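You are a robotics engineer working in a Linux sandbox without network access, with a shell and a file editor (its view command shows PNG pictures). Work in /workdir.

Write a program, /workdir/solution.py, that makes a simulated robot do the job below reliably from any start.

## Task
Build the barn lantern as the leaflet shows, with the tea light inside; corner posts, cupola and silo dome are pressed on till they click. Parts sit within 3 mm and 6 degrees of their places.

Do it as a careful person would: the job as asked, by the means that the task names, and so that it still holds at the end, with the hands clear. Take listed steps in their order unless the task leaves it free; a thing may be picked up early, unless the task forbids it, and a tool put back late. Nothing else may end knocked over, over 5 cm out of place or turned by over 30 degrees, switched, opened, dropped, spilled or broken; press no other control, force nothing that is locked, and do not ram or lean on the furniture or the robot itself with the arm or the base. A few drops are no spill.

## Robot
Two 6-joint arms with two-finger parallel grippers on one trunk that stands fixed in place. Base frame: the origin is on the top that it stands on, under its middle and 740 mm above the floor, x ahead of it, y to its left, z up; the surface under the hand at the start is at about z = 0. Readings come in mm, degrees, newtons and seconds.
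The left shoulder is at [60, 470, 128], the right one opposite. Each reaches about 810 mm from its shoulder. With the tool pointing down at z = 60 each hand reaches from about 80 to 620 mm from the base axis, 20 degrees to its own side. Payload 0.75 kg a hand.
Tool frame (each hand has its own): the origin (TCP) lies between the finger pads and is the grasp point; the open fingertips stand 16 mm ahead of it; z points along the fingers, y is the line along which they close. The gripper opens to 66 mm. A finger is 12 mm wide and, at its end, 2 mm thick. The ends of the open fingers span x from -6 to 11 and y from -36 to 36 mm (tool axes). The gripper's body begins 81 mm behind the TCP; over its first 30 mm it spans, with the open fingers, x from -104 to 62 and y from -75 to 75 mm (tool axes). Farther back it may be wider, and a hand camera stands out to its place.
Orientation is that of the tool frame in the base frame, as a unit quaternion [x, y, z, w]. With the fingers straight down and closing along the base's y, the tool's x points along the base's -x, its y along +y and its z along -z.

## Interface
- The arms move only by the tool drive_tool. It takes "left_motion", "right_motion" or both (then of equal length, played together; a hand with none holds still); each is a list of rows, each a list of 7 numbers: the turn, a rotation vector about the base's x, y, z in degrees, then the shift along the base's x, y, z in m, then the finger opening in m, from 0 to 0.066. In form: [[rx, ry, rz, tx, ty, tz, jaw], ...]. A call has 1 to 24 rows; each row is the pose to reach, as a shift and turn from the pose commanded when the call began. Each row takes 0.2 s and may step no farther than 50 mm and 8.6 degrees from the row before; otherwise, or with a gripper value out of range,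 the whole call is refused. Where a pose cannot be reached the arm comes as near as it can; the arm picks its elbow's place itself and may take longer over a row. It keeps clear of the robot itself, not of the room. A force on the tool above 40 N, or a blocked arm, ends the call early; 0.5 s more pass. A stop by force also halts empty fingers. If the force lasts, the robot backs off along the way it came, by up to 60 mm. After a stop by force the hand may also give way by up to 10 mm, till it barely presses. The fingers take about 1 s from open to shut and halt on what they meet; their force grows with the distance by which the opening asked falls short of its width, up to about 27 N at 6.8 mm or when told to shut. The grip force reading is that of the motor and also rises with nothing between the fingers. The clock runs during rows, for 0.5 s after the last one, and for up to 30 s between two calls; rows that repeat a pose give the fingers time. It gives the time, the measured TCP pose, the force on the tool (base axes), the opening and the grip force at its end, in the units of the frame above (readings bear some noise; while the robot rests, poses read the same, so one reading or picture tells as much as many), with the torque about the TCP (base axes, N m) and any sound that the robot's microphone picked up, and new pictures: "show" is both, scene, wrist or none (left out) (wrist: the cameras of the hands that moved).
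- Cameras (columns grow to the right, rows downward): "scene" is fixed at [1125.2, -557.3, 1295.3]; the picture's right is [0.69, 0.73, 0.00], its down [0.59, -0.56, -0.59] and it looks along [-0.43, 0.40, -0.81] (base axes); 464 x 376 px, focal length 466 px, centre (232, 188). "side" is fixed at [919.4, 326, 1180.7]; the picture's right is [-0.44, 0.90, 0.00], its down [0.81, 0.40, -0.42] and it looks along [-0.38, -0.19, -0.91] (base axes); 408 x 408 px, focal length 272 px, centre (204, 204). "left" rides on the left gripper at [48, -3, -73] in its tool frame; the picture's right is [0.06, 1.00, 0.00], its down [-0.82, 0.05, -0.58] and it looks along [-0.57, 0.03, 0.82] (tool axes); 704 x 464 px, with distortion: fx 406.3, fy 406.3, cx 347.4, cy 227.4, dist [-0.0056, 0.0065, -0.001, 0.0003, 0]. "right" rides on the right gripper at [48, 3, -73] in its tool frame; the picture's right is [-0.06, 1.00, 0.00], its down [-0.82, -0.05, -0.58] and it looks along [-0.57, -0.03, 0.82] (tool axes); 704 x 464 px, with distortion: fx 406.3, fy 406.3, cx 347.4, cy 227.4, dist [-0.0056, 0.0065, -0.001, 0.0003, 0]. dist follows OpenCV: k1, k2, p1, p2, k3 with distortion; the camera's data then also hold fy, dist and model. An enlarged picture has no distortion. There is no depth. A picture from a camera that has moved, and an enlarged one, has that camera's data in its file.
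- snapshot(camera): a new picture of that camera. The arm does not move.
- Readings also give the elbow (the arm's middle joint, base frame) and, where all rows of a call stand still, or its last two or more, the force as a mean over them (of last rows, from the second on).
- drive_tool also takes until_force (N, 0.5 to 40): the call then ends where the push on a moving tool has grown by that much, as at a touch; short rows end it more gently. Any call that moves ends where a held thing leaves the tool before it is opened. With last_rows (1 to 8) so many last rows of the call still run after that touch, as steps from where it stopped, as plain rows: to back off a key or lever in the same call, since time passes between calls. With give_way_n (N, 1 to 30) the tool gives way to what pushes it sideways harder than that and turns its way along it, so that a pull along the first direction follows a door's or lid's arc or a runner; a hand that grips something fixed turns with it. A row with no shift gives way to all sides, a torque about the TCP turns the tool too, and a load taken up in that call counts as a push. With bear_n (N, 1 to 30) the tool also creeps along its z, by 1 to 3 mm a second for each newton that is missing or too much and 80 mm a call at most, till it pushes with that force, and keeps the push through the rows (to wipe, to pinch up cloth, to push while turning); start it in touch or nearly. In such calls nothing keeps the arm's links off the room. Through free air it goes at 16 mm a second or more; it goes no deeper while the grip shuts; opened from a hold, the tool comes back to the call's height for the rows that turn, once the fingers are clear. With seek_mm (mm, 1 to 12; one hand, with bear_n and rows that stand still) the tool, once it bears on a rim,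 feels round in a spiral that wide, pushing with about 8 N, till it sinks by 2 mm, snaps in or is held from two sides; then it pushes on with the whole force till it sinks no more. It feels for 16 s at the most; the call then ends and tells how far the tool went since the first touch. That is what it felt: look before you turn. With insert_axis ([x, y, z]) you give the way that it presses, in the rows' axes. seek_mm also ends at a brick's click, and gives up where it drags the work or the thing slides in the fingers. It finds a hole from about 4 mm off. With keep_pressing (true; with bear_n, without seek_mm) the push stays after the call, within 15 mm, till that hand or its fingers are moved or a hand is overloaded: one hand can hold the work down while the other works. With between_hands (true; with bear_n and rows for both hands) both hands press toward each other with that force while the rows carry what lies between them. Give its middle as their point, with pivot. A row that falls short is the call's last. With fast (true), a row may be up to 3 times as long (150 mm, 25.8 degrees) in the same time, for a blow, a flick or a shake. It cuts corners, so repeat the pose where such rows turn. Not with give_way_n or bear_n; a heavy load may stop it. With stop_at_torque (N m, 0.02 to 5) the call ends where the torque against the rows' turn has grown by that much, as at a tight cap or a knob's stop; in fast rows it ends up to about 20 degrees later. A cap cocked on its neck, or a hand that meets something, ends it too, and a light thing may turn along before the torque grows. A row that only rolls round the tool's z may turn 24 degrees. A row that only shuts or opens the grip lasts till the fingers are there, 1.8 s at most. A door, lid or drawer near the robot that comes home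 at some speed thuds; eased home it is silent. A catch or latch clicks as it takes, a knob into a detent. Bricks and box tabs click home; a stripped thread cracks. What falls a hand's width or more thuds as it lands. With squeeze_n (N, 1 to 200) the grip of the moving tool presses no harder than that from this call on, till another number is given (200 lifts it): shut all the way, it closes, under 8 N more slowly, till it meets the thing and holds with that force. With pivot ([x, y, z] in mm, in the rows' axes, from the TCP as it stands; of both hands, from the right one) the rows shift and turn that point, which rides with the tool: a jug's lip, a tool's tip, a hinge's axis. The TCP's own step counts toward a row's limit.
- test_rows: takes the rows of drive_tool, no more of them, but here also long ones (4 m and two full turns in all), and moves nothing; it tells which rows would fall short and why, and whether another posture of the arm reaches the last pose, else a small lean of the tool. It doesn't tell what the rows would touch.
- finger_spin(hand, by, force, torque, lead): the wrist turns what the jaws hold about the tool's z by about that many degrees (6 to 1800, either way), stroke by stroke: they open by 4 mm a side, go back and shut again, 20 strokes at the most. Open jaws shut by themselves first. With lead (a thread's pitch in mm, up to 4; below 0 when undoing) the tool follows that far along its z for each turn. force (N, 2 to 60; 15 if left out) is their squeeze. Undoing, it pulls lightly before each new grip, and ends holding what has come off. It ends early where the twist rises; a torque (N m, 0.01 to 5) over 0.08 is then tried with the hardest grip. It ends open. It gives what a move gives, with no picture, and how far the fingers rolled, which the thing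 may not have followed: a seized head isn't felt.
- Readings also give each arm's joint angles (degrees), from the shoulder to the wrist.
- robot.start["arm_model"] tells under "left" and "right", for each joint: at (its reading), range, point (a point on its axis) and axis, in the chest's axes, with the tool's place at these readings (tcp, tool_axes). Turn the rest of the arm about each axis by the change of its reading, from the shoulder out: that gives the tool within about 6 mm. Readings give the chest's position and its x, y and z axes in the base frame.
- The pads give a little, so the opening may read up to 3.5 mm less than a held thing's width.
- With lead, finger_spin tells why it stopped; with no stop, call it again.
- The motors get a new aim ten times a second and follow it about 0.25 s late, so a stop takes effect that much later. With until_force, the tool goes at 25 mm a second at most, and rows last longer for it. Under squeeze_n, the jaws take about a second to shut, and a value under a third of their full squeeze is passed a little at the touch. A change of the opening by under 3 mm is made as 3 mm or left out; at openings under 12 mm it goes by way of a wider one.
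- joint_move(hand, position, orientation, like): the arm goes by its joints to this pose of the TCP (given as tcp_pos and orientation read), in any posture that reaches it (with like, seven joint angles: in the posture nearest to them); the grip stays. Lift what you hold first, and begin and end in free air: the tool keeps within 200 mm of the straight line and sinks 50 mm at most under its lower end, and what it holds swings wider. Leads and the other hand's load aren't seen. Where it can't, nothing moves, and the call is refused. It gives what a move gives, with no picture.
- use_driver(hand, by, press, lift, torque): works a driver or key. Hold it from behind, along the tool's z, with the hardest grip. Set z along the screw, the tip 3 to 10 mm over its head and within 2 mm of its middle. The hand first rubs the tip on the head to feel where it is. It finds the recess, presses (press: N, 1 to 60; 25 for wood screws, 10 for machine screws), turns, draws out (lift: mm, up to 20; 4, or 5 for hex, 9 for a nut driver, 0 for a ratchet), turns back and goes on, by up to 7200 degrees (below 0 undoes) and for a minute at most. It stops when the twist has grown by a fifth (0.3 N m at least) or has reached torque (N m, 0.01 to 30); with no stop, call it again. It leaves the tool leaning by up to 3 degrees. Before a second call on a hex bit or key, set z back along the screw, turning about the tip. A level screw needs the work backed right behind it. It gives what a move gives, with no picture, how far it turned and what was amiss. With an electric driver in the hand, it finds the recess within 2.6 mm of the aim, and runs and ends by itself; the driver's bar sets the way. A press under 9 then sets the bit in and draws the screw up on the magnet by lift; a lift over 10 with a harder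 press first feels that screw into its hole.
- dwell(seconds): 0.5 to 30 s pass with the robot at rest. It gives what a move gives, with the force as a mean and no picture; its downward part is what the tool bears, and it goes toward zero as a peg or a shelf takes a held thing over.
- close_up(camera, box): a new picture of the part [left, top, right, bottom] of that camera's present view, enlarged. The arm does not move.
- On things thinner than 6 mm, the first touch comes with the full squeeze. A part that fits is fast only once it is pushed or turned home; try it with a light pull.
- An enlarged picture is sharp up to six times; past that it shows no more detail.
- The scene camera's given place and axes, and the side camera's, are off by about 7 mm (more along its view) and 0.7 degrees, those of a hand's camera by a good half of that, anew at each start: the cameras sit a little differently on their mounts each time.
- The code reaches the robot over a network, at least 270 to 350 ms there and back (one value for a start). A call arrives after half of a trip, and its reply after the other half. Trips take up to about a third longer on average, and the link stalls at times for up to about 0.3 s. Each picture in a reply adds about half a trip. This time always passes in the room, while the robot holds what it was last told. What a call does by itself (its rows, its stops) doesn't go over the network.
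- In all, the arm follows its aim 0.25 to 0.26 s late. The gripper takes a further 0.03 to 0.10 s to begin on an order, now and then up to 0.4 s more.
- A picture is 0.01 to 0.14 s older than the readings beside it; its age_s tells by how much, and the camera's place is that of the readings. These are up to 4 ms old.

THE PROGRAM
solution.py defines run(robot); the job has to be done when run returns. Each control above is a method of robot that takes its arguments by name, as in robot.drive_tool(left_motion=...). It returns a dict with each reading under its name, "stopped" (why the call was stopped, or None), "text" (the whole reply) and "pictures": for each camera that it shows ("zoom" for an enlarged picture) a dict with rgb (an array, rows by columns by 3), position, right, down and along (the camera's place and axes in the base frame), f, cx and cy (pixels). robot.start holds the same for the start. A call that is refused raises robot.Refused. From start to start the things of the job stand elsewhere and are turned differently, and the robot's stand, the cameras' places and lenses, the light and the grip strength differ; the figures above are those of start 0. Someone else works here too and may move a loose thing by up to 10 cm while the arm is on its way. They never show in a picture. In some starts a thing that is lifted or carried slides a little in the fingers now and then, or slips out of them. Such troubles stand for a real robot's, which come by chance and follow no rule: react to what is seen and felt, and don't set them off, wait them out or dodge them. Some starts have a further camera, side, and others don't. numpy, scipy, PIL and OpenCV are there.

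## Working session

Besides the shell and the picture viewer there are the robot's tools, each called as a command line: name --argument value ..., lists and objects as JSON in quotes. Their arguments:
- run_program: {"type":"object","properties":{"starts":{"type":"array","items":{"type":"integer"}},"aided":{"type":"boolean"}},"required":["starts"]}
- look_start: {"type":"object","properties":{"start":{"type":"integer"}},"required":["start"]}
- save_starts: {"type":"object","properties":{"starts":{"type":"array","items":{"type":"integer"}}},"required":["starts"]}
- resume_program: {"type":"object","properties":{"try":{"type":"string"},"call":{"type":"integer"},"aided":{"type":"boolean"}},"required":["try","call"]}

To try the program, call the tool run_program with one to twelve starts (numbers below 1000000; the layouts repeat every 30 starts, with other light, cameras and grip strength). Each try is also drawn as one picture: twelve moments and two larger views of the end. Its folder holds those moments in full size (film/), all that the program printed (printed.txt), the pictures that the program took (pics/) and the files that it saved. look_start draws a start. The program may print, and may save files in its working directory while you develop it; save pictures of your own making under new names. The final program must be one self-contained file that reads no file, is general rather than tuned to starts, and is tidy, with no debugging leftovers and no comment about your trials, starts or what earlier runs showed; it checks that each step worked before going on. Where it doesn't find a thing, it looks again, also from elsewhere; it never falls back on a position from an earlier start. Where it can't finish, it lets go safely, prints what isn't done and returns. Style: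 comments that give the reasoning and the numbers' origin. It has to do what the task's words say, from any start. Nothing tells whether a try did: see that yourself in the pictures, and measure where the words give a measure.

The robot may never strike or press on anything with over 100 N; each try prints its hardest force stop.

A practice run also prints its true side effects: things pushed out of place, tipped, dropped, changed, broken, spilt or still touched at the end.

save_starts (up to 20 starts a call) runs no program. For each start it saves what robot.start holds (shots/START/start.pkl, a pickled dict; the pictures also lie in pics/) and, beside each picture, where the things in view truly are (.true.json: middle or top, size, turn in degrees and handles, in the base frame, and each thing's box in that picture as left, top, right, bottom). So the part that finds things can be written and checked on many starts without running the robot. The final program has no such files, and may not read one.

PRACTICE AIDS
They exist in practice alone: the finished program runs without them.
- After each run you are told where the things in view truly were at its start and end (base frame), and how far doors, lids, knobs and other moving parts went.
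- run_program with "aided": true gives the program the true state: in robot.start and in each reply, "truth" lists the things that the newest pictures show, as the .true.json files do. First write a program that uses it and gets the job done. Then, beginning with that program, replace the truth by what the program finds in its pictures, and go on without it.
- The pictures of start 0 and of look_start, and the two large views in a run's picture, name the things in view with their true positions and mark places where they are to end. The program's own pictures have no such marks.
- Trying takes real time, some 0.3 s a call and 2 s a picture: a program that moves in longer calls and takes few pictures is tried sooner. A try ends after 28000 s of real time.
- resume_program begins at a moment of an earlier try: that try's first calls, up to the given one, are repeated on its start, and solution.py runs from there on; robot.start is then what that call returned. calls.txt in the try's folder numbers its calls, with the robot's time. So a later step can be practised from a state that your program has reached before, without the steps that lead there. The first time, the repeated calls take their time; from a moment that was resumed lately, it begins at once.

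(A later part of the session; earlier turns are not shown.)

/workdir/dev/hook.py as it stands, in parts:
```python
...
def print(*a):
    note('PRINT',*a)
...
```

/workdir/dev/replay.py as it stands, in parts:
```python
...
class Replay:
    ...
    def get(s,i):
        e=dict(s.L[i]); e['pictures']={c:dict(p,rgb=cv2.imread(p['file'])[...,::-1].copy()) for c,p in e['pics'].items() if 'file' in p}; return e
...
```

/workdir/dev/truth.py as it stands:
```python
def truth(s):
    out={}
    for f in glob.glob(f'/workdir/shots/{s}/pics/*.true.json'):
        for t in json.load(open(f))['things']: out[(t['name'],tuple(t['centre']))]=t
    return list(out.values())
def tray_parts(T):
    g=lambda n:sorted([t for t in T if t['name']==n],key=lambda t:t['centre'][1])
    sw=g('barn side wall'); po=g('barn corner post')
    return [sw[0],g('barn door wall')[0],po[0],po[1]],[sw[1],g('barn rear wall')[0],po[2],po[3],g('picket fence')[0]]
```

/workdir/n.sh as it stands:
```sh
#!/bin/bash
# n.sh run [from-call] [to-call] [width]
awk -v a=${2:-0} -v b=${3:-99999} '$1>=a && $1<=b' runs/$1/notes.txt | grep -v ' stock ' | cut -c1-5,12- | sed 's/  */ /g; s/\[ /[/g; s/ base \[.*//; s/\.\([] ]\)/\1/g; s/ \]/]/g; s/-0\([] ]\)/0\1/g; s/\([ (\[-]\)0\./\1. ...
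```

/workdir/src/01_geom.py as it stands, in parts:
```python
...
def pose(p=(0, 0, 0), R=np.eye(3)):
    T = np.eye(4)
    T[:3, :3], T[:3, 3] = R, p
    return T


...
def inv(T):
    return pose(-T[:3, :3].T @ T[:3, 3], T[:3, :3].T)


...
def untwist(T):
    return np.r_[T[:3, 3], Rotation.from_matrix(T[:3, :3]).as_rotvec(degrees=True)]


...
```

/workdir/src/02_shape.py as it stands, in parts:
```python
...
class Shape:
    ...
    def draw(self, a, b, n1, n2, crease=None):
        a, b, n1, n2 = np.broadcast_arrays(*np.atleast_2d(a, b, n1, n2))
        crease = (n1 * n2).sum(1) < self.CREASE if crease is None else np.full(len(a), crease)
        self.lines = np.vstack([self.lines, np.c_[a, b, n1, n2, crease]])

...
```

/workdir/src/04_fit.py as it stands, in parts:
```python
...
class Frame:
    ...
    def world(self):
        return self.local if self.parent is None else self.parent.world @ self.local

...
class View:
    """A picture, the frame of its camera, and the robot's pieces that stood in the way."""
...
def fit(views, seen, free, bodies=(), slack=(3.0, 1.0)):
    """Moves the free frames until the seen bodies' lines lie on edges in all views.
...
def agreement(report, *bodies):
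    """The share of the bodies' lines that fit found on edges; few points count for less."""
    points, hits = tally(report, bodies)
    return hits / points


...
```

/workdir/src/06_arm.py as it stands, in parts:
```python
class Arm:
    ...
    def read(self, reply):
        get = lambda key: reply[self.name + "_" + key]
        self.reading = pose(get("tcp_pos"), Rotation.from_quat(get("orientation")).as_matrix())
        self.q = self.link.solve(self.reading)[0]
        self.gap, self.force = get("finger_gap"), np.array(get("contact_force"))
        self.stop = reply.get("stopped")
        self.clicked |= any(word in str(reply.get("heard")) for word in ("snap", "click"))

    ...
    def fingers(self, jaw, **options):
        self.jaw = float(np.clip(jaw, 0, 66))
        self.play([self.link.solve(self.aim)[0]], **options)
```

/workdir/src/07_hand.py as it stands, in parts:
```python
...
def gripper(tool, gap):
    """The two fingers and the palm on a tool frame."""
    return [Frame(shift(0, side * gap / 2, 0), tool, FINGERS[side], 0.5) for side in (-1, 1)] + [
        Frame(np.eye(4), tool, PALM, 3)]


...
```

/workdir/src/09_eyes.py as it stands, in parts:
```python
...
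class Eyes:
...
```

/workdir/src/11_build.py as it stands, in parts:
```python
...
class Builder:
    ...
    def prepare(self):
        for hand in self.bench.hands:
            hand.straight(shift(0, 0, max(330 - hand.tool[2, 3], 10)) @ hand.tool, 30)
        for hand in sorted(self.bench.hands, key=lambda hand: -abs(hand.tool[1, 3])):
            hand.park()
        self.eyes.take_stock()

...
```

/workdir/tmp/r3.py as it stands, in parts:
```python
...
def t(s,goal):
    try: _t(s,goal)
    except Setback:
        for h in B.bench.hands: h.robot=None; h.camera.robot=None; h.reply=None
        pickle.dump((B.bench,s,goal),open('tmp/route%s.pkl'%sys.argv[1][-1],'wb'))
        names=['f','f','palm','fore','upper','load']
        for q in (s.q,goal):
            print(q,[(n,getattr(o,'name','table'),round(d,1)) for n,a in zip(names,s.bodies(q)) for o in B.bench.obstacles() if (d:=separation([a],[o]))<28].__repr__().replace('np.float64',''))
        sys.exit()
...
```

```bash
cd /workdir && cat dev/hook.py dev/replay.py dev/resume.py dev/moves.py; for s in 2 3; do echo == $s; ./n.sh 018_start$s | head -30; done
```

```text
# ======== dev hooks ========
import pickle,time,traceback,sys,base64,zlib,os
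np.set_printoptions(precision=2,suppress=True,linewidth=200)
NAMES={'barn yard base':'base','barn rear wall':'rear wall','led tea light':'tea light','barn silo':'silo','barn door wall':'door wall','barn cupola':'cupola','picket fence':'fence','fish weather vane':'vane','barn side wall':'side wall','silo dome':'dome','barn corner post':'post','barn roof':'roof'}
RESUME=None; STOP_AFTER=None; LINES=[]
def note(*a):
    LINES.append('%4d %6.1f '%(len(R.log)-1+R.n0,R.log[-1].get('clock') or R.clock)+' '.join('%.2f'%x if isinstance(x,float) else str(x) for x in a))
class Rec:
    def __init__(s,r): s.r=r; s.start=r.start; s.Refused=r.Refused; s.log=[]; s.tag=None; s.truth=[]; s.n0=0; s.clock=0; s.states={}; s.add('start',r.start,{})
    def add(s,what,r,k):
        d={a:b for a,b in r.items() if a!='pictures'}; d['pics']={c:{a:b for a,b in p.items() if a!='rgb'} for c,p in (r.get('pictures') or {}).items()}
        d.update(what=what,n=len(s.log),args=k,tag=s.tag,cam=k.get('camera'),wall=time.time(),cpu=time.process_time()); s.log.append(d)
        s.clock=r.get('clock') or s.clock
        if r.get('truth') and d['pics']: s.truth=r['truth']+[t for t in s.truth if t['name'] not in [u['name'] for u in r['truth']]]
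        if len(s.log)>1:
            if r.get('stopped'): note('STOP',r['stopped'])
            for l in r.get('text','').split('\n'):
                if any(w in l.lower() for w in ('sound','click','thud','crack','heard','short')): note('TEXT',l[:200])
        return r
    def __getattr__(s,n): return lambda **k: s.add(n,getattr(s.r,n)(**k),k)
    def save(s): pickle.dump(s.log,open('log.pkl','wb')); pickle.dump(s.states,open('states.pkl','wb')); open('notes.txt','w').write('\n'.join(LINES)+'\n')
def terr(p):
    c=[t for t in R.truth if NAMES.get(t['name'])==p.name]
    if not c: return '-'
    t=min(c,key=lambda t:np.linalg.norm(p.middle-t['centre']))
    return 'err %s tilt %.0f/%s'%((p.middle-t['centre']).round(1),angle_between(p.world[:3,2],UP),t.get('tilt'))
def overlay(name,views,seen,bodies):
    ims=[]
    for v in views:
        im=np.zeros((464,704,3),'u1'); im[:v.size[1],:v.size[0]]=v.rgb[:464,:704,::-1]
        for b in seen:
            for u in v.outline(b,bodies,6,2000)[1]: cv2.circle(im,tuple(int(round(a*16)) for a in u),12,(0,255,255) if b is seen[0] else (255,255,0),-1,cv2.LINE_AA,4)
        ims.append(im)
    if ims: cv2.imwrite('ov_%04d_%s.jpg'%(len(R.log)-1+R.n0,name.replace(' ','')),np.hstack(ims))
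def wrap_method(cls,name,before=None,after=None):
    f=getattr(cls,name)
    def g(s,*a,**k):
        c=before(s,*a,**k) if before else None
        r=f(s,*a,**k)
        if after: after(s,r,c,*a,**k)
        return r
    setattr(cls,name,g)
def rel(part,seat): return untwist(inv(seat.world)@seat.alike(part.world))
def a_gauge(s,r,c,views,part,seat=None,*a,**k):
    P=part.parent.world@pose(PAD) if part.parent else pose(part.middle)
    note('  gauge',part.name,'' if r else 'FAILED','ag',float(s.share),'v%d'%len(views),'t%d'%s.tries,'chg',untwist(inv(P)@part.world@inv(c[0])@P).round(1),terr(part),*(('seat',rel(part,seat).round(1),'base',untwist(inv(c[1])@s.bench.base.world)[[0,1,5]].round(1)) if seat else ()))
    overlay(part.name,views[1::2],[part]+(s.bench.lantern() if seat else []),s.bench.things())
wrap_method(Eyes,'gauge',lambda s,v,p,*a,**k:(p.world,s.bench.base.world),a_gauge)
wrap_method(Eyes,'take_stock',None,lambda s,r,c:note('stock',*['%s:%s'%(p.name,terr(p) if p.known else 'UNKNOWN') for p in s.bench.parts if not p.known or p.kind.stands],*[(h.name,h.offsets.round(1).tolist()) for h in s.bench.hands]))
wrap_method(Eyes,'check_base',lambda s,*a:s.bench.base.world,lambda s,r,c,*a:note('  base at',s.bench.base.middle.round(),round(yaw_of(s.bench.base.world)),'chg',untwist(inv(c)@s.bench.base.world).round(1),terr(s.bench.base)))
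wrap_method(Eyes,'locate',None,lambda s,r,c,p,*a:note('  locate',p.name,r,p.middle.round(),terr(p)))
wrap_method(Builder,'pick',lambda s,h,p,g:p.world,lambda s,r,c,h,p,g:note('  picked',p.name,'gap',h.gap,'off',untwist(inv(c@g.tool@pose(PAD))@h.tool@pose(PAD))[:3].round(1)))
def b_carry(s,p): note('CARRY',p.part.name,p.hand.name,'cost',float(p.cost),'slant',round(angle_between(p.grasp.tool[:3,2],-UP)),'from',p.part.middle.round(),'to',p.seat.middle.round(),'' if p.seat.parent else 'DETOUR')
def a_carry(s,r,c,p):
    if p.seat.parent: note('DONE',p.part.name,untwist(inv(p.seat.home)@p.seat.local).round(1))
    if STOP_AFTER and STOP_AFTER(s,p): raise KeyboardInterrupt
wrap_method(Builder,'carry_out',b_carry,a_carry)
TRACE=None
def tr(s,push=0): TRACE.append('(%.1f %.1f %.1f%s)'%(*(apply(s.tool,TRACE[0][1])-apply(*TRACE[0])),' p%.0f'%push if push else ''))
def b_lower(s,home,at,*a):
    global TRACE; TRACE=[(home,at)]; tr(s)
def a_lower(s,r,c,*a):
    global TRACE; T=TRACE[1:]; note('  sink','CLICK'*s.clicked,*(T if len(T)<8 else T[:2]+['..%d..'%(len(T)-6)]+T[-4:]),'f%.0f'%s.force[2]); TRACE=None
def a_follow(s,r,c,path,push=0,**k):
    if TRACE: tr(s,push)
wrap_method(Arm,'sink',b_lower,a_lower); wrap_method(Arm,'follow',None,a_follow)
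AB=[]
def correction(s,T,at):
    g=s.solve(T)[0]; miss=apply(T,at)-apply(s.tool,at); mode=len(R.log)//40%2
    J=np.array([(apply(s.place(s.q+.01*e),at)-apply(s.tool,at))/.01 for e in np.eye(6)]).T
    d=g-s.q; d[[0,2]]=0; d[[1,3,4]]+=np.linalg.lstsq(J[:,[1,3,4]],miss-J@d,rcond=None)[0]
    ok=np.abs(s.q+d-g).max()<1.3; AB.append([len(R.log),s.name,mode,ok,miss,apply(T,at),at,s.offsets,s.root]); pickle.dump(AB,open('ab.pkl','wb'))
    return s.q+d if mode and ok else g
Arm.correction=correction
def state(B):
    b=B.bench; st=dict(R.start0); st['pictures']={c:{**{k:v for k,v in p.items() if k!='rgb'},'shape':np.shape(p['rgb'])} for c,p in st['pictures'].items()}; st.pop('truth',0)
    return dict(start=st,clock=R.clock,hands=[{k:getattr(h,k) for k in ('offsets','root','learnt','aim','aim_known','jaw','q','gap')}|{'m':h.mount.local} for h in b.hands],scene=B.eyes.scene.lens.camera.local,
        things=[(t.world,t.known) for t in (b.base,b.leaflet,*b.trays.values(),*b.parts)],seats=[(b.parts.index(x.part),x.clicked) if x.part else None for x in b.seats])
def restore(B,S):
    b=B.bench
    for h,d in zip(b.hands,S['hands']):
        for k,v in d.items(): setattr(h,k,v)
        h.mount.local=d['m']; h.frame.local=h.tool
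    B.eyes.scene.lens.camera.local=S['scene']
    for t,(T,k) in zip((b.base,b.leaflet,*b.trays.values(),*b.parts),S['things']): t.put(T); t.known=k
    for x,i in zip(b.seats,S['seats']):
        if i is not None: x.clicked=i[1]; x.fill(b.parts[i[0]])
def b_fill(s,seats,*a):
    R.states[len(R.log)-1+R.n0]=pickle.loads(pickle.dumps(state(s))); note('STEP',seats[0].name,len(seats)); R.save()
wrap_method(Builder,'fill_one',b_fill)
_print=print
def print(*a):
    note('PRINT',*a)
_run=run
def run(robot):
    global R
    R=Rec(robot)
    if RESUME:
        SS=pickle.loads(zlib.decompress(base64.b64decode(RESUME)))
        n0,S=min(SS,key=lambda x:abs(x[1]['clock']-robot.start['clock']))
        R.n0=n0; st=dict(S['start']); st['pictures']={c:dict(p,rgb=np.zeros(p['shape'],'u1')) for c,p in st['pictures'].items()}; R.start=st
        Builder.prepare=lambda B:restore(B,S)
    R.start0=R.start
    try: _run(R)
    except KeyboardInterrupt: pass
    except Exception as e: note('EXC',*[f.name+':'+f.line[:50] for f in traceback.extract_tb(e.__traceback__)[-4:] if f.name!='g'],repr(e)); _print('EXC',repr(e))
    finally: R.save(); _print('cpu %.0f wall %.0f'%(time.process_time(),R.log[-1]['wall']-R.log[0]['wall']),'done',sum('DONE' in l for l in LINES))
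exec(open('/workdir/dev/fake.py').read())
class Replay:
    class Refused(Exception): pass
    def __init__(s,run):
        s.L=loadlog(run); s.i=0; s.start=s.get(0)
    def get(s,i):
        e=dict(s.L[i]); e['pictures']={c:dict(p,rgb=cv2.imread(p['file'])[...,::-1].copy()) for c,p in e['pics'].items() if 'file' in p}; return e
    def __getattr__(s,n):
        def f(**k):
            s.i+=1; e=s.get(s.i)
            assert e['what']==n,(s.i,e['what'],n)
            return e
        return f
# resume.py run:call ... [stop=expr]  -> builds solution.py for resume_program
import sys,pickle,zlib,base64,os
SS=[];extra=''
for a in sys.argv[1:]:
    if a.startswith('stop='): extra+='STOP_AFTER=lambda s,p:%s\n'%a[5:]; continue
    if a.endswith('.py'): extra+=open(a).read(); continue
    r,n=a.split(':'); SS.append((int(n),pickle.load(open(f'runs/{r}/states.pkl','rb'))[int(n)]))
open('tmp/res.py','w').write(('RESUME=%r\n'%base64.b64encode(zlib.compress(pickle.dumps(SS))).decode() if SS else '')+extra)
os.system('./build.sh dev/hook.py tmp/res.py')
# prints when things truly moved
import pickle,sys,numpy as np
L=pickle.load(open('runs/%s/log.pkl'%sys.argv[1],'rb')); last={}
for e in L:
    for t in (e.get('truth') or []) if e['pics'] else []:
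        if any(a in t['name'] for a in sys.argv[2:]):
            v=np.r_[t['centre'],t['yaw'],t.get('tilt',0)]; n,o=last.get(t['name'],(0,v))
            if np.abs(v-o).max()>1.5: print(t['name'],n,'->',e['n'],o,v); o=v
            last[t['name']]=(e['n'],o)
== 2
 97 locate roof .91 [404 -129 43] err [-2.2 6 .2] tilt 0/0
 97 locate rear wall .00 [532 426 60] err [-1 2.7 .5] tilt 1/0
 97 locate silo .70 [581 444 60] err [-5.4 -2.7 2.4] tilt 2/0
 97 locate post .75 [639 438 48] err [-7.2 -4.9 2.8] tilt 5/0
 97 locate post .00 [0 0 36] err [-587 256 -8.8] tilt 0/0
 97 locate fence .00 [481 298 28] err [-1.6 2.3 .1] tilt 1/0
 97 locate vane .68 [410 269 26] err [-3.2 -2.9 3.4] tilt 2/0
 97 locate tea light .94 [539 -271 27] err [-2.1 6.2 .2] tilt 1/0
 97 locate dome .72 [656 322 18] err [-3.1 2.6 -2.2] tilt 16/0
 97 locate cupola .83 [362 321 16] err [-2.3 -3.3 2.4] tilt 76/77
 104 gauge silo FAILED ag .46 v4 t1 chg [0 0 0 0 0 0] err [-5.4 -2.7 2.4] tilt 2/0
 105 locate silo .00 [581 444 60] err [-5.4 -2.7 2.4] tilt 2/0
 112 gauge post FAILED ag .64 v4 t1 chg [0 0 0 0 0 0] err [-7.2 -4.9 2.8] tilt 5/0
 113 locate post .74 [646 445 42] err [-.3 1.8 -2.6] tilt 1/0
 121 gauge vane FAILED ag .15 v4 t1 chg [0 0 0 0 0 0] err [44.8 -4.9 3.4] tilt 2/0
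 122 locate vane .00 [410 269 26] err [44.8 -4.9 3.4] tilt 2/0
 130 gauge dome FAILED ag .03 v4 t1 chg [0 0 0 0 0 0] err [45.9 -8.4 -2.2] tilt 16/0
 131 locate dome .00 [656 322 18] err [45.9 -8.4 -2.2] tilt 16/0
 137 gauge cupola FAILED ag .10 v4 t1 chg [0 0 0 0 0 0] err [47.7 -21.3 2.4] tilt 76/77
 138 locate cupola .00 [362 321 16] err [47.7 -21.3 2.4] tilt 76/77
 138 STEP tea light 1
 146 PRINT Setback: the base is not to be seen.
 147 STEP tea light 1
 153 PRINT Setback: the base is not to be seen.
 155 STEP tea light 1
 161 PRINT Setback: the base is not to be seen.
 163 STEP tea light 1
 169 PRINT Setback: the base is not to be seen.
 169 EXC fill_one:self.move_base() move_base:self.eyes.check_base(hand) check_base:raise Setback("the base is not to be seen") Setback('the base is not to be seen')
== 3
 104 locate roof .00 [0 0 34] err [-416 165 -8.5] tilt 0/0
 104 locate rear wall .00 [430 408 60] err [-.6 3.9 -.1] tilt 1/0
 104 locate door wall .00 [504 -251 59] err [-.3 9.5 -.5] tilt 1/0
 104 locate silo .00 [0 0 50] err [-362 -414 -8.4] tilt 0/0
 104 locate fence .73 [301 289 27] err [-107.6 19.8 -.6] tilt 6/0
 104 locate vane .00 [0 0 15] err [-265 -309 0] tilt 0/0
 104 locate tea light .73 [612 -112 27] err [-.9 9.2 -.4] tilt 3/0
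 104 locate dome .00 [0 0 11] err [-532 -271 -8.5] tilt 0/0
 104 locate cupola .79 [322 183 17] err [2.4 2.2 3.3] tilt 79/77
 111 gauge fence FAILED ag .13 v4 t1 chg [0 0 0 0 0 0] err [-107.6 19.8 -.6] tilt 6/0
 112 locate fence .87 [422 397 27] err [12.6 127.6 -.8] tilt 1/0
 121 gauge tea light ag .89 v4 t1 chg [.3 3 -.9 -1.8 1.6 -1.3] err [-.7 12.2 -1.3] tilt 1/0
 129 gauge cupola FAILED ag .25 v4 t1 chg [0 0 0 0 0 0] err [2.4 2.2 3.3] tilt 79/77
 130 locate cupola .00 [322 183 17] err [2.4 2.2 3.3] tilt 79/77
 130 STEP tea light 1
 137 PRINT Setback: the base is not to be seen.
 138 STEP tea light 1
 145 PRINT Setback: the base is not to be seen.
 147 STEP tea light 1
 154 PRINT Setback: the base is not to be seen.
 156 STEP tea light 1
 163 PRINT Setback: the base is not to be seen.
 163 EXC fill_one:self.move_base() move_base:self.eyes.check_base(hand) check_base:raise Setback("the base is not to be seen") Setback('the base is not to be seen')
```

```bash
cd /workdir && cat src/04_fit.py dev/fake.py dev/lib.py
```

```text
# ----------------------------------------------------------------------------
# Vision: poses are fitted so that the shapes' lines lie on the pictures' edges
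# ----------------------------------------------------------------------------

class Frame:
    """A pose in its parent's frame. With a shape it is a body that can be seen and touched."""

    def __init__(self, local, parent=None, shape=None, grow=-0.15):
        self.local, self.parent, self.shape = local, parent, shape
        self.grow = grow  # how much larger it counts, where it hides things or is to be kept clear of

    @property
    def world(self):
        return self.local if self.parent is None else self.parent.world @ self.local

    def put(self, world, parent=None):
        self.parent = parent
        self.local = world if parent is None else inv(parent.world) @ world

    def chain(self):
        return [self] + (self.parent.chain() if self.parent else [])

    @property
    def middle(self):
        return apply(self.world, self.shape.middle)


def camera_pose(picture):
    axes = np.c_[picture["right"], picture["down"], picture["along"]]
    return pose(picture["position"], Rotation.from_matrix(axes).as_matrix())


def unhidden(points, eyes, bodies, own=None):
    """Which points have none of these bodies between them and their eye."""
    eyes, free = np.broadcast_to(eyes, points.shape), np.ones(len(points), bool)
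    for body in dict.fromkeys(bodies):
        back, grow = inv(body.world), -0.15 if body is own else body.grow
        free[free] = ~body.shape.hides(apply(back, points[free]), apply(back, eyes[free]), grow)
    return free


class View:
    """A picture, the frame of its camera, and the robot's pieces that stood in the way."""
    BINS = 8

    def __init__(self, picture, camera, screens=()):
        self.camera, self.screens, self.rgb = camera, list(screens), np.asarray(picture["rgb"])
        self.f = np.array([picture["f"], picture.get("fy", picture["f"])], float)
        self.centre = np.array([picture["cx"], picture["cy"]]) - 0.5  # array index of the axis
        self.dist = np.array(picture["dist"], float) if picture.get("dist") is not None else None
        self.size = np.array(self.rgb.shape[1::-1])
        self.smooth = cv2.GaussianBlur(self.rgb.astype(np.float32), (0, 0), 0.8)
        self.maps = {}

    @property
    def eye(self):
        return self.camera.world[:3, 3]

    def pixels(self, P):
        """Pixels of points given in the camera's frame."""
        xy = P[..., :2] / np.maximum(P[..., 2:], 1.0)
        if self.dist is not None:
            k1, k2, p1, p2, k3 = self.dist
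            x, y = np.clip(xy[..., 0], -2, 2), np.clip(xy[..., 1], -2, 2)
            r2 = x * x + y * y
            xy = xy * (1 + r2 * (k1 + r2 * (k2 + r2 * k3)))[..., None] + np.stack(
                [2 * p1 * x * y + p2 * (r2 + 2 * x * x), p1 * (r2 + 2 * y * y) + 2 * p2 * x * y], -1)
        return xy * self.f + self.centre

    def project(self, points):
        return self.pixels(apply(inv(self.camera.world), points))

    def on_plane(self, pixels, z):
        """Where the rays of these pixels meet the level plane at z."""
        T = self.camera.world
        xy = (np.asarray(pixels, float).reshape(-1, 2) - self.centre) / self.f
        rays = np.c_[xy, np.ones(len(xy))] @ T[:3, :3].T
        return T[:3, 3] + rays * ((z - T[2, 3]) / np.minimum(rays[:, 2:], -0.02))

    def inside(self, uv, margin=2):
        return ((uv > margin) & (uv < self.size - 1 - margin)).all(-1)

    def scale(self, point):
        """Pixels for each millimetre at that point."""
        return self.f[0] / max(apply(inv(self.camera.world), point)[2], 20)

    def shows(self, points, bodies):
        shown = self.inside(self.project(points), 8)
        shown[shown] = unhidden(points[shown], self.eye, [*bodies, *self.screens])
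        return shown

    def outline(self, body, bodies, spacing=5.0, limit=500):
        """Points on the body's visible lines (own frame), their pixels and normals in the picture.

        With None for bodies, nothing but the body itself hides any, not even the picture's edge.
        """
        T = inv(self.camera.world) @ body.world
        L = body.shape.lines
        sight = unit(inv(T)[:3, 3] - (L[:, :3] + L[:, 3:6]) / 2)
        f1, f2 = (sight * L[:, 6:9]).sum(1), (sight * L[:, 9:12]).sum(1)
        L = L[(f1 * f2 < 0) | ((L[:, 12] > 0) & (np.maximum(f1, f2) > 0.1))]
        a, b = apply(T, L[:, :3]), apply(T, L[:, 3:6])
        length = np.linalg.norm(self.pixels(a) - self.pixels(b), axis=1) * (np.minimum(a[:, 2], b[:, 2]) > 15)
        ends = np.r_[0, np.cumsum(length)]
        s = np.arange(spacing / 2, ends[-1], max(spacing, ends[-1] / (8 * limit)))
        i = np.searchsorted(ends, s, "right") - 1
        along = L[i, 3:6] - L[i, :3]
        P = L[i, :3] + along * ((s - ends[i]) / length[i])[:, None]
        uv = self.pixels(apply(T, P))
        keep = np.flatnonzero(self.inside(uv) | (bodies is None))
        keep = keep[::len(keep) // (2 * limit) + 1]
        hiders = [body] if bodies is None else [body, *bodies, *self.screens]
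        keep = keep[unhidden(apply(body.world, P[keep]), self.eye, hiders, body)]
        P, uv = P[keep], uv[keep]
        t = unit(self.pixels(apply(T, P + 0.1 * unit(along[keep]))) - uv)
        return P, uv, t[:, ::-1] * (1, -1)

    def edges_across(self, uv, normals, reach):
        """The strongest edges on each search line: offsets in pixels, and strengths from 0 to 1."""
        steps = np.arange(-reach - 2, reach + 3, dtype=float)
        tangents = normals[:, ::-1] * (1, -1)
        profile = 0
        for side in (-1.5, 0, 1.5):
            at = ((uv + side * tangents)[:, None] + steps[:, None] * normals[:, None]).astype(np.float32)
            profile = profile + cv2.remap(self.smooth, at, None, cv2.INTER_LINEAR, borderMode=cv2.BORDER_REPLICATE) / 3
        slope = np.linalg.norm(profile[:, 2:] - profile[:, :-2], axis=2) / 2
        before, mid, after = slope[:, :-2], slope[:, 1:-1], slope[:, 2:]
        peak = (mid >= before) & (mid > after)
        offset = steps[2:-2] + 0.5 * (before - after) / np.minimum(before - 2 * mid + after, -1e-6) * peak
        # Grain gives slopes up to about 2 grey levels a pixel; from 10 on an edge is beyond doubt.
        strength = np.clip(mid - 1.5, 0, None) * peak
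        best = np.argsort(-strength, axis=1)[:, :6]
        strength = np.take_along_axis(strength, best, 1)
        return np.take_along_axis(offset, best, 1), strength / (strength + 4)

    def edge_maps(self, slack):
        """For each direction of a normal, how much of such an edge lies within slack pixels, in per cent."""
        if slack not in self.maps:
            gx, gy = (cv2.Sobel(self.smooth, cv2.CV_32F, *d, scale=1 / 8) for d in ((1, 0), (0, 1)))
            xx, xy, yy = (cv2.GaussianBlur((a * b).sum(2), (0, 0), 0.7) for a, b in ((gx, gx), (gx, gy), (gy, gy)))
            maps = []
            for a in np.arange(self.BINS) * np.pi / self.BINS:
                c, s = np.float32(np.cos(a)), np.float32(np.sin(a))
                across = np.sqrt(np.abs(c * c * xx + 2 * c * s * xy + s * s * yy))
                along = np.sqrt(np.abs(s * s * xx - 2 * c * s * xy + c * c * yy))
                g = np.clip(across - 2 * along - 0.8, 0, None)
                g = cv2.dilate(g / (g + 4), np.ones((2 * slack - 1,) * 2, np.uint8))
                # Amid clutter an edge is met by chance, so it counts for less there.
                maps.append(cv2.GaussianBlur(g, (0, 0), 0.6 * slack) - 0.6 * cv2.blur(g, (8 * slack + 9,) * 2))
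            self.maps[slack] = np.pad(np.int8(100 * np.array(maps)[:, 1:-1, 1:-1]), ((0, 0), (1, 1), (1, 1)))
        return self.maps[slack]

    def tinted(self, points, hue):
        """Which points are seen within about 7 mm of a strong colour with this hue, in degrees."""
        h, s, v = cv2.split(cv2.cvtColor(self.smooth / 255, cv2.COLOR_RGB2HSV))
        mask = np.uint8((np.abs(wrap(h - hue)) < 22) & (s > 0.4) & (v > 0.12))
        mask = cv2.dilate(mask, np.ones((int(14 * self.scale(self.on_plane(self.size / 2, 0)[0])) + 1,) * 2, np.uint8))
        columns, rows = np.clip(self.project(points), 0, self.size - 1).astype(int).T
        return mask[rows, columns] > 0

    def bins(self, normals):
        return np.round(np.arctan2(normals[:, 1], normals[:, 0]) * self.BINS / np.pi).astype(int) % self.BINS


def scan(views, body, T, shifts, shown, slack):
    """How well the body's lines lie within slack mm of edges, at pose T plus each shift.

    shown tells for each view and shift whether the body would be in sight there.
    """
    total, count = np.zeros(len(shifts)), np.full(len(shifts), 15.0 * len(views) ** 0.5)
    for view, there in zip(views, shown):
        if there.any():
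            ghost = Frame(pose(shifts[there].mean(0)) @ T, None, body.shape)
            P, _, normals = view.outline(ghost, None, 3, 60)
            C, (width, height) = view.camera.world, view.size
            maps = view.edge_maps(int(np.clip(round(slack * view.scale(ghost.middle)), 1, 8)))
            near = np.float32(apply(inv(C) @ T, P)) + np.float32(shifts[there] @ C[:3, :3])[:, None]
            depth = np.maximum(near[..., 2], 10) / np.float32(view.f[0])
            u = np.clip((near[..., 0] / depth + np.float32(view.centre[0] + 0.5)).astype(int), 0, width - 1)
            v = np.clip((near[..., 1] / depth + np.float32(view.centre[1] + 0.5)).astype(int), 0, height - 1)
            total[there] += maps.take((view.bins(normals) * height + v) * width + u).sum(1) / 100
            count[there] += len(P)
    return total / count


def fit(views, seen, free, bodies=(), slack=(3.0, 1.0)):
    """Moves the free frames until the seen bodies' lines lie on edges in all views.

    free maps each frame to how well it is known: six deviations (mm, degrees) about its own axes.
    slack gives for each round how far, in mm, a line may lie from its edge. Every point weighs all
    edges near it, ever more narrowly, so that shadows and clutter lose their pull.
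    Returns for each seen body and view the number of points, and the share that lie on an edge.
    """
    column = {f: slice(6 * i, 6 * i + 6) for i, f in enumerate(free)}
    start = {f: f.local.copy() for f in free}
    # Sizes are known only to some tenths of a millimetre, so a small thing's size says little about its distance.
    swell = np.zeros(len(seen))
    prior = 1 / np.r_[np.ravel(list(free.values())), [0.3 / body.shape.radius ** 1.15 for body in seen]] ** 2
    report = {}
    for reach_mm in slack:
        sets = []
        for view, (k, body) in itertools.product(views, enumerate(seen)):
            P, uv, normals = view.outline(body, bodies)
            report[body, view] = (0, 0.0)
            if len(P) >= 4:
                reach = int(np.clip(reach_mm * view.scale(body.middle), 3, 60))
                offsets, strengths = view.edges_across(uv, normals, reach)
                sets.append((view, k, P, normals, (uv * normals).sum(1)[:, None] + offsets, strengths, reach))
        for step in range(7):
            H = np.diag(prior)
            g = -prior * np.concatenate([untwist(inv(start[f]) @ f.local) for f in free] + [swell])
            for view, k, P, normals, edges, strengths, reach in sets:
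                body, C = seen[k], view.camera.world
                W = apply(body.world, P + swell[k] * (P - body.shape.middle))
                Pc = apply(inv(C), W)
                miss = edges - (view.pixels(Pc) * normals).sum(1)[:, None]
                width = max(0.9, 0.15 * view.f[0] / Pc[0, 2], reach * 0.6 ** (step + 1))
                like = strengths * np.exp(-0.5 * (miss / width) ** 2)
                share = like / (like.sum(1, keepdims=True) + 0.12)
                weight = share.sum(1)
                error = (share * miss).sum(1) / (weight + 1e-9)
                # Neighbouring points err alike, hence the extra 1.5 pixels.
                weight = weight / (width + 1.5) ** 2
                n = normals * view.f / Pc[:, 2:]
                pull = np.c_[n, -(n * Pc[:, :2]).sum(1) / Pc[:, 2]] @ C[:3, :3].T
                J = np.zeros((len(P), len(prior)))
                J[:, k - len(seen)] = (pull * (W - body.middle)).sum(1)
                for sign, frame in ((1, body), (-1, view.camera)):
                    for f in set(frame.chain()) & set(free):
                        F = f.world
                        J[:, column[f]] += sign * np.c_[pull @ F[:3, :3],
                                                        np.radians(np.cross(W - F[:3, 3], pull)) @ F[:3, :3]]
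                H += J.T @ (J * weight[:, None])
                g += J.T @ (weight * error)
                near = np.abs(miss) < max(1.6, 0.25 * view.f[0] / Pc[0, 2])
                report[body, view] = (len(P), float(((strengths > 0.15) & near).any(1).mean()))
            change = np.linalg.solve(H, g)
            swell += change[-len(seen):]
            for f in free:
                f.local = f.local @ twist(change[column[f]])
    for body, s in zip(seen, swell):
        body.swell = s
    return report


def tally(report, bodies):
    counts = np.array([v for (body, _), v in report.items() if body in bodies] + [(6, 0.0)])
    return counts[:, 0].sum(), counts.prod(1).sum()


def agreement(report, *bodies):
    """The share of the bodies' lines that fit found on edges; few points count for less."""
    points, hits = tally(report, bodies)
    return hits / points


def refuted(report, *bodies):
    """Whether enough of the bodies should have been in sight to say that they are not there."""
    points, hits = tally(report, bodies)
    return points > 60 and hits < 0.45 * points


def refit(views, body, T, play, bodies, slack):
    """Fits the body from pose T on, with play given in the table's axes. Returns agreement and pose."""
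    pivot = Frame(pose(apply(T, body.shape.middle)))
    ghost = Frame(inv(pivot.world) @ T, pivot, body.shape)
    report = fit(views, [ghost], {pivot: play}, [b for b in bodies if b is not body], slack)
    return agreement(report, ghost), ghost.world


Match = collections.namedtuple("Match", "sharpness agreement pose")


def search(views, body, turns, places, play, bodies, slack, tile=130.0, tries=6):
    """Tries the body with each turn at each place, fits the likeliest and returns them, best first."""
    hints = []
    tiles = np.floor((places[:, :2] - places[:, :2].min(0)) / tile) @ (1, 1000)
    others = [b for b in bodies if b is not body]
    for here in (places[tiles == t] for t in np.unique(tiles)):
        shown = [view.shows(here + apply(turns[0], body.shape.middle), others) for view in views]
        for R in turns:
            scores = scan(views, body, R, here, shown, slack)
            hints.append((scores.max(), pose(here[scores.argmax()]) @ R))
    matches, tried = [], []
    for _, T in sorted(hints, key=lambda hint: -hint[0]):
        corners = apply(T, body.shape.corners)
        if len(tried) < tries and all(np.abs(corners - other).max() > 4 * slack for other in tried):
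            tried.append(corners)
            share, T = refit(views, body, T, play, bodies, (2 * slack, slack, slack / 2))
            shown = [view.shows(apply(T, [body.shape.middle]), others) for view in views]
            matches.append(Match(scan(views, body, T, np.zeros((1, 3)), shown, 0)[0], share, T))
    return sorted(matches, key=lambda match: -match.sharpness * match.agreement)
exec(open('/workdir/dev/lib.py').read()); exec(open('/workdir/dev/truth.py').read())
NAMES={'barn rear wall':'rear wall','led tea light':'tea light','barn silo':'silo','barn door wall':'door wall','barn cupola':'cupola','picket fence':'fence','fish weather vane':'vane','barn side wall':'side wall','silo dome':'dome','barn corner post':'post','barn roof':'roof'}
class FakeRobot:
    def __init__(s,n): s.start=pickle.load(open(f'/workdir/shots/{n}/start.pkl','rb'))
def fake_bench(n,seed=0):
    rng=np.random.default_rng(seed*100+n); r=FakeRobot(n); b=Bench(r); T=truth(n)
    for h in b.hands: h.q=h.rest.copy(); h.frame.local=h.tool
    t=[t for t in T if 'base' in t['name']][0]; b.base.local=flat(*t['centre'][:2],0,t['yaw']); b.base.known=True
    for side,ts in zip((-1,1),tray_parts(T)):
        w=ts[0]; b.trays[side].local=flat(*w['centre'][:2],FELT,w['yaw'])@inv(tray_layout(side)[0][1]); b.trays[side].known=True
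    for t in T:
        if t['name'] in NAMES:
            p=[p for p in b.parts if p.name==NAMES[t['name']] and not p.known][0]; p.known=True
            R=turn('z',t['yaw']+180*(p.name=='vane'))
            if t['tilt']>2: R=turn('z',rng.uniform(0,360))@turn('x' if p.name=='vane' else 'y',t['tilt']) if p.name!='roof' else R
            p.local=pose(t['centre'])@R@pose(-p.shape.middle)
    p=r.start['pictures']['scene']; v=View(p,Frame(camera_pose(p))); fl=[15,15,.01,.01,.01,5]
    e=search([v],b.base,[turn('z',yaw_of(b.base.local))],b.base.local[:3,3]+lattice(steps(60,6),steps(60,6),[0]),fl,[],6)[0][2][:3,3]-b.base.local[:3,3]
    b.leaflet.local=pose(-e)@search([v],b.leaflet,[turn('z',y) for y in steps(30,3)],lattice(290+steps(130,7),steps(220,7),[0]),fl,[],6,250)[0][2]; b.leaflet.known=True
    return b
def plan_view(b,extra=(),s=.5):
    im=np.full((int(800*s),int(1300*s),3),255,'u1')
    for bodies,col in ((b.things(),(0,0,0)),(extra,(0,0,255))):
        for t in bodies:
            for p in t.shape.pieces:
                P=apply(t.world,p); cv2.polylines(im,[cv2.convexHull((np.c_[650-P[:,1],780-P[:,0]]*s*8).astype(np.int32))],1,col,1,cv2.LINE_AA,3)
    return im
import glob,sys,pickle,json,os,time
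for _f in sorted(glob.glob('/workdir/src/*.py')): exec(compile(open(_f).read(),_f,'exec'),globals())
np.set_printoptions(precision=2,suppress=True,linewidth=200)
def load(f):
    d=json.load(open(f.replace('.png','.json'))); d['rgb']=cv2.imread(f)[...,::-1].copy()
    for k in ('position','right','down','along'): d[k]=np.array(d[k])
    return d
def loadlog(run):
    """log entries with their pictures"""
    L=pickle.load(open(run+'/log.pkl','rb'))
    files=sorted(glob.glob(run+'/pics/*.png')); js=[(f,json.load(open(f.replace('.png','.json')))) for f in files]; used=set()
    for e in L:
        for c,p in e['pics'].items():
            for f,j in js:
                if f not in used and f.endswith(c+'.png') and np.allclose(j['position'],p['position']) and abs(j['cx']-p['cx'])<.01 and abs(j['cy']-p['cy'])<.01 and abs(j.get('age_s',0)-p.get('age_s',0))<1e-6:
                    p['file']=f; used.add(f); break
    return L
def tcp(e,h): return pose(e[h+'_tcp_pos'],Rotation.from_quat(e[h+'_orientation']).as_matrix())
def draw(view,seen,bodies=(),s=1.0,col=(0,255,255),spacing=4):
    im=cv2.resize(view.rgb[...,::-1],None,fx=s,fy=s,interpolation=cv2.INTER_CUBIC)
    for b in seen:
        P,uv,n=view.outline(b,bodies,spacing,2000)
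        for u in (uv+.5)*s-.5: cv2.circle(im,tuple(int(round(a*16)) for a in u),10,col,-1,cv2.LINE_AA,4)
    return im
sys.path.insert(0,'/workdir'); from mont import mont
def plot(series,w=500,h=260,title=''):
    """series: list of (x,y,mode)"""
    im=np.full((h,w,3),255,'u1'); X=np.concatenate([np.asarray(s[0],float) for s in series]); Y=np.concatenate([np.asarray(s[1],float) for s in series])
    x0,x1,y0,y1=X.min(),X.max()+1e-9,Y.min(),Y.max()+1e-9; cols=[(200,0,0),(0,0,220),(0,150,0),(200,0,200),(0,160,200),(0,0,0)]
    for i,s in enumerate(series):
        P=np.c_[45+(np.asarray(s[0])-x0)/(x1-x0)*(w-55),h-20-(np.asarray(s[1])-y0)/(y1-y0)*(h-35)].round().astype(int)
        if len(s)<3: cv2.polylines(im,[P],0,cols[i%6],1,cv2.LINE_AA)
        for p in P: cv2.circle(im,tuple(p.tolist()),2,cols[i%6],-1)
    for f in np.linspace(0,1,5):
        cv2.putText(im,'%.3g'%(y0+f*(y1-y0)),(0,int(h-17-f*(h-35))),0,.35,(0,0,0)); cv2.putText(im,'%.3g'%(x0+f*(x1-x0)),(int(35+f*(w-65)),h-4),0,.35,(0,0,0))
    cv2.putText(im,title,(w//2-40,11),0,.4,(0,0,0)); return im
def hulls(view,bodies,im=None,s=1.0,col=(0,255,255)):
    if im is None: im=cv2.resize(view.rgb[...,::-1],None,fx=s,fy=s,interpolation=cv2.INTER_CUBIC)
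    for b in bodies:
        for p in b.shape.pieces: cv2.polylines(im,[cv2.convexHull((np.clip(view.project(apply(b.world,p)),-3000,3000)*s).astype(np.int32))],1,col,1,cv2.LINE_AA)
    return im
```

```bash
cd /workdir && cat > tmp/r1.py <<'E'
import sys
exec(open('/workdir/dev/replay.py').read())
np.set_printoptions(precision=1,suppress=True,linewidth=200)
r=Replay(sys.argv[1]); B=Builder(r)
f=Eyes.solve_arms
def g(s,si,m):
    e=f(s,si,m); print(r.i,si[-1][0].name,'q',si[-1][1].round(),'off',si[-1][0].offsets,si[-1][0].root,'base',s.bench.base.middle,'res',e[-9:]); return e
Eyes.solve_arms=g
_s=search
def search(*a,**k):
    m=_s(*a,**k)
    if a[1] is B.bench.base: print('   search',r.i,[(round(x.agreement,2),round(x.sharpness,1)) for x in m[:2]], (m[0].pose[:3,3]-B.bench.base.world[:3,3]))
    return m
c=Eyes.calibrate
def cal(s):
    print('cal',c(s)); sys.exit()
Eyes.calibrate=cal
B.prepare()
E
export OMP_NUM_THREADS=1; (python3 tmp/r1.py 018_start2 > tmp/o2.txt 2>&1 &  python3 tmp/r1.py 018_start3 > tmp/o3.txt 2>&1; wait); cat tmp/o2.txt | cut -c1-220
```

```text
Traceback (most recent call last):
  File "/workdir/tmp/r1.py", line 4, in <module>
    r=Replay(sys.argv[1]); B=Builder(r)
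  File "<string>", line 5, in __init__
  File "<string>", line 10, in loadlog
FileNotFoundError: [Errno 2] No such file or directory: '018_start2/log.pkl'
```

```bash
cd /workdir && sed -i "s#s.L=loadlog(run)#s.L=loadlog('/workdir/runs/'+run)#" dev/replay.py; export OMP_NUM_THREADS=1; (python3 tmp/r1.py 018_start2 > tmp/o2.txt 2>&1 &  python3 tmp/r1.py 018_start3 > tmp/o3.txt 2>&1; wait); cat tmp/o2.txt | sed 's/np.float64//g; s/  */ /g' | cut -c1-220
```

```text
 search 7 [((0.92), (0.4)), ((0.8), (0.3))] [468.4 84.2 -0. ]
 search 8 [((0.97), (0.6)), ((0.97), (0.6))] [468.5 84.3 -0. ]
 search 21 [((0.97), (0.3)), ((0.97), (0.3))] [-3.9 10.8 13.3]
21 left q [-36. 32. 49. -20. 92. -78.] off [-0. 1.5 0.3 -0.7 -2.8 1. ] [ 0. -0. -0.7] base [474.2 82.6 7.1] res [0.1]
 search 24 [((0.97), (0.5)), ((0.96), (0.4))] [ 1.7 22.4 -10.5]
24 left q [ -5. 0. 108. -46. 59. 152.] off [ 0. 2. -2.2 -1.2 1.8 2.2] [ 0. -0. -6.1] base [457.3 92.8 7.1] res [5.7 1. ]
 search 26 [((0.97), (0.5)), ((0.52), (0.2))] [ 2.4 4.5 -0.8]
26 left q [-42. 18. 54. 7. 86. 138.] off [ 0. 1.2 -0.9 -1.3 0.6 1.8] [-0. -0. -6.6] base [459.6 92.8 7.1] res [4.8 2.2 4.9]
 search 31 [((0.96), (0.5)), ((0.49), (0.1))] [-3.7 -1. 0.8]
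31 left q [ -5. -6. 123. -63. 35. -170.] off [ 0. 1. -0.6 -1.8 0.4 1.9] [ 0. -0. -7.] base [457.6 92. 7.1] res [6.4 2.9 5.2 2.3]
 search 34 [((0.97), (0.5)), ((0.97), (0.5))] [-8.5 -3.1 -4.2]
34 left q [-48. -11. 102. -1. 65. -38.] off [ 0. 0.9 -0.7 -1.5 0.3 1.5] [ 0. -0. -8.6] base [458.1 91.8 7.1] res [4.2 3.7 4.7 3.4 4.2]
 search 36 [((0.97), (0.5)), ((0.41), (0.2))] [2.2 3.7 1. ]
36 left q [ -1. 25. 77. -46. 101. 27.] off [ 0. 1. -0.6 -1.4 0.3 1.6] [-0. -0. -7.1] base [458.3 93.4 7.1] res [5.2 2.1 4.6 3.8 4.6 4.4]
 search 38 [((0.97), (0.5)), ((0.56), (0.3))] [-2.5 0.5 -0.7]
38 left q [-24. 0. 88. -13. 79. 54.] off [ 0. 0.8 -0.5 -1.3 0.2 1.5] [ 0. -0. -7.8] base [458.1 93.4 7.1] res [4.4 2.3 4.2 3.8 4.1 5.3 2.3]
 search 40 [((0.97), (0.5)), ((0.97), (0.5))] [ 5.7 6.7 -0.4]
40 left q [ -7. 40. 44. -35. 100. 131.] off [ 0. 0.8 -0.4 -1.3 0.1 1.5] [-0. -0. -6.4] base [458.5 94.4 7.1] res [4.8 2.1 4.3 4.7 4.1 4.6 2.7 7.4]
 search 42 [((0.97), (0.4)), ((0.97), (0.4))] [-2.3 -2.3 1.1]
42 left q [-61. 10. 72. 28. 92. 44.] off [ 0. 0.3 0.1 -1.3 0. 1.3] [ 0. -0. -8.] base [457. 94.2 7.1] res [4.1 2.4 4.1 4.5 4. 4.8 2.1 7. 3.1]
 search 45 [((0.98), (0.5)), ((0.98), (0.5))] [9.3 1.1 7.8]
45 right q [49. 41. 36. 19. 83. 72.] off [ 1.4 0.4 0.1 -1.9 -0.5 4.6] [-0.8 2.1 0.3] base [461.1 95.5 7.1] res [2.4 4.1 4.5 4.1 4.9 2. 7. 3.1 0.2]
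 search 48 [((0.97), (0.5)), ((0.7), (0.4))] [ 6. -7.1 -1.3]
48 right q [ 28. 5. 107. 57. 33. -171.] off [ 0.3 -0.3 -0.1 -1.4 1.2 3.3] [-0.6 9.4 -6.1] base [464.5 92. 7.1] res [4. 4.3 4.2 5. 1.9 6.9 3.1 1.4 1.2]
 search 50 [((0.98), (0.5)), ((0.98), (0.5))] [1.1 2.6 1.5]
50 right q [ 45. 42. 39. 5. 62. -149.] off [ 0. -0.2 -0.3 -1.1 1.5 2.6] [-0.6 10.5 -6.6] base [466.1 92.7 7.1] res [4.3 4.3 5. 1.9 6.9 3.1 0.9 1.2 1. ]
 search 52 [((0.98), (0.5)), ((0.97), (0.5))] [ 0.5 -1.3 -1.7]
52 right q [ 59. 10. 79. -16. 64. -48.] off [ 0.2 0.2 -0.7 -1.2 1.4 2.7] [-0.7 9.7 -5.3] base [466.5 93.8 7.1] res [4.2 5. 1.9 6.9 3.1 1.2 2. 1. 0.7]
 search 54 [((0.97), (0.5)), ((0.97), (0.5))] [-0.1 -1.2 -0.3]
54 right q [ 23. 15. 93. 57. 69. -13.] off [ 0.1 0.2 -0.7 -1.2 1.4 2.7] [-0.7 9.9 -5.2] base [466.4 93.5 7.1] res [5. 1.9 6.9 3.1 1.1 1.6 1.3 1.1 1.6]
 search 56 [((0.97), (0.5)), ((0.97), (0.5))] [ 1.8 -1.5 1.2]
56 right q [ 24. 39. 49. 39. 103. -29.] off [ 0.1 0.2 -0.7 -1.2 1.4 2.7] [-0.7 10.2 -4.9] base [466.7 93.6 7.1] res [1.9 6.9 3.1 1.6 1.5 1.4 1.3 1.2 3.3]
 search 58 [((0.98), (0.5)), ((0.98), (0.5))] [-1.2 0.4 -0.7]
58 right q [47. 17. 85. 28. 45. 51.] off [ 0.2 0.2 -0.7 -1.3 1.4 2.7] [-0.7 10. -4.9] base [466.5 93.6 7.1] res [6.9 3.1 1.6 1.7 1.5 1. 1.3 3.7 2.2]
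 search 60 [((0.97), (0.5)), ((0.67), (0.3))] [-0.6 0.2 -0.3]
60 right q [62. 19. 64. -2. 74. 49.] off [ 0.2 0.2 -0.7 -1.3 1.4 2.8] [-0.7 9.9 -5. ] base [466.3 93.5 7.1] res [3.1 1.5 1.9 1.6 0.9 1.3 3.9 2. 1.1]
 search 62 [((0.97), (0.5)), ((0.97), (0.5))] [-0.4 -0.3 -0.8]
62 right q [ 39. 1. 103. 20. 41. -72.] off [ 0.2 0.3 -0.8 -1.3 1.4 2.7] [-0.7 9.9 -4.9] base [466.5 93.6 7.1] res [1.4 1.8 1.4 0.7 1.3 4. 1.9 1.2 1.4]
cal True
```

```bash
cd /workdir && cat > tmp/r2.py <<'E'
import sys
exec(open('/workdir/dev/replay.py').read())
np.set_printoptions(precision=1,suppress=True,linewidth=200)
ims=[]
for run in sys.argv[1:]:
    r=Replay(run); B=Builder(r)
    idx=[i for i,e in enumerate(r.L) if e['what']=='snapshot' and e['cam'] in('left','right')][:4]
    for hand,ii in zip(B.bench.hands,(idx[:2],idx[2:])):
        views=[];fingers=[]
        for i in ii:
            views.append(View(r.get(i)['pictures'][hand.name],hand.mount)); fingers.append(gripper(hand.frame,r.L[i-1][hand.name+'_finger_gap'])[:2])
        ag=[]
        for slack, view, seen in zip(((6, 3, 1), (2, 0.7)), views[::-1], fingers[::-1]):
            ag.append(agreement(fit([view], seen, {hand.mount: (3, 3, 6, 0.2, 0.2, 0.2)}, seen, slack),*seen)); print(run,hand.name,untwist(inv(hand.told_mount)@hand.mount.local),round(ag[-1],2))
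        if hand.name=='left': ims.append(np.hstack([draw(v,f,f) for v,f in zip(views,fingers)]))
cv2.imwrite('tmp/a.png',np.vstack(ims[:2]))
E
python3 tmp/r2.py 018_start2 018_start3 018_start7 018_start0
```

```text
018_start2 right [-1.7 -0.5  5.7 -0.  -0.  -0.1] 0.95
018_start2 right [-2.3  0.6  1.7 -0.  -0.  -0.3] 0.86
018_start2 left [ 1.1  7.3 -5.9 -0.1 -0.   0.1] 0.44
018_start2 left [ 2.7  8.1 -8.6 -0.1 -0.   0. ] 0.58
018_start3 right [ 0.4  4.6 -3.8  0.   0.  -0.3] 0.72
018_start3 right [ 1.6  4.7 -4.9  0.1  0.1 -0.4] 0.78
018_start3 left [-0.4  1.9 -9.4 -0.   0.   0. ] 0.52
018_start3 left [ 1.1  0.2 -4.8  0.1  0.   0. ] 0.52
018_start7 right [ 0.6  2.5 -3.5 -0.  -0.  -0. ] 0.54
018_start7 right [ 1.7  3.1 -5.6 -0.   0.   0. ] 0.45
018_start7 left [-1.2 -0.1 -2.1  0.1 -0.1  0.2] 0.86
018_start7 left [-1.8 -1.1  1.7  0.2 -0.1  0.1] 0.96
018_start0 right [-3.3 -1.1 -5.3  0.  -0.1  0. ] 0.96
018_start0 right [-3.2 -1.1 -5.1  0.  -0.1  0. ] 0.95
018_start0 left [-2.5  2.2  4.4  0.1  0.  -0. ] 0.96
018_start0 left [-2.5  2.2  4.8  0.2  0.  -0. ] 0.96
```

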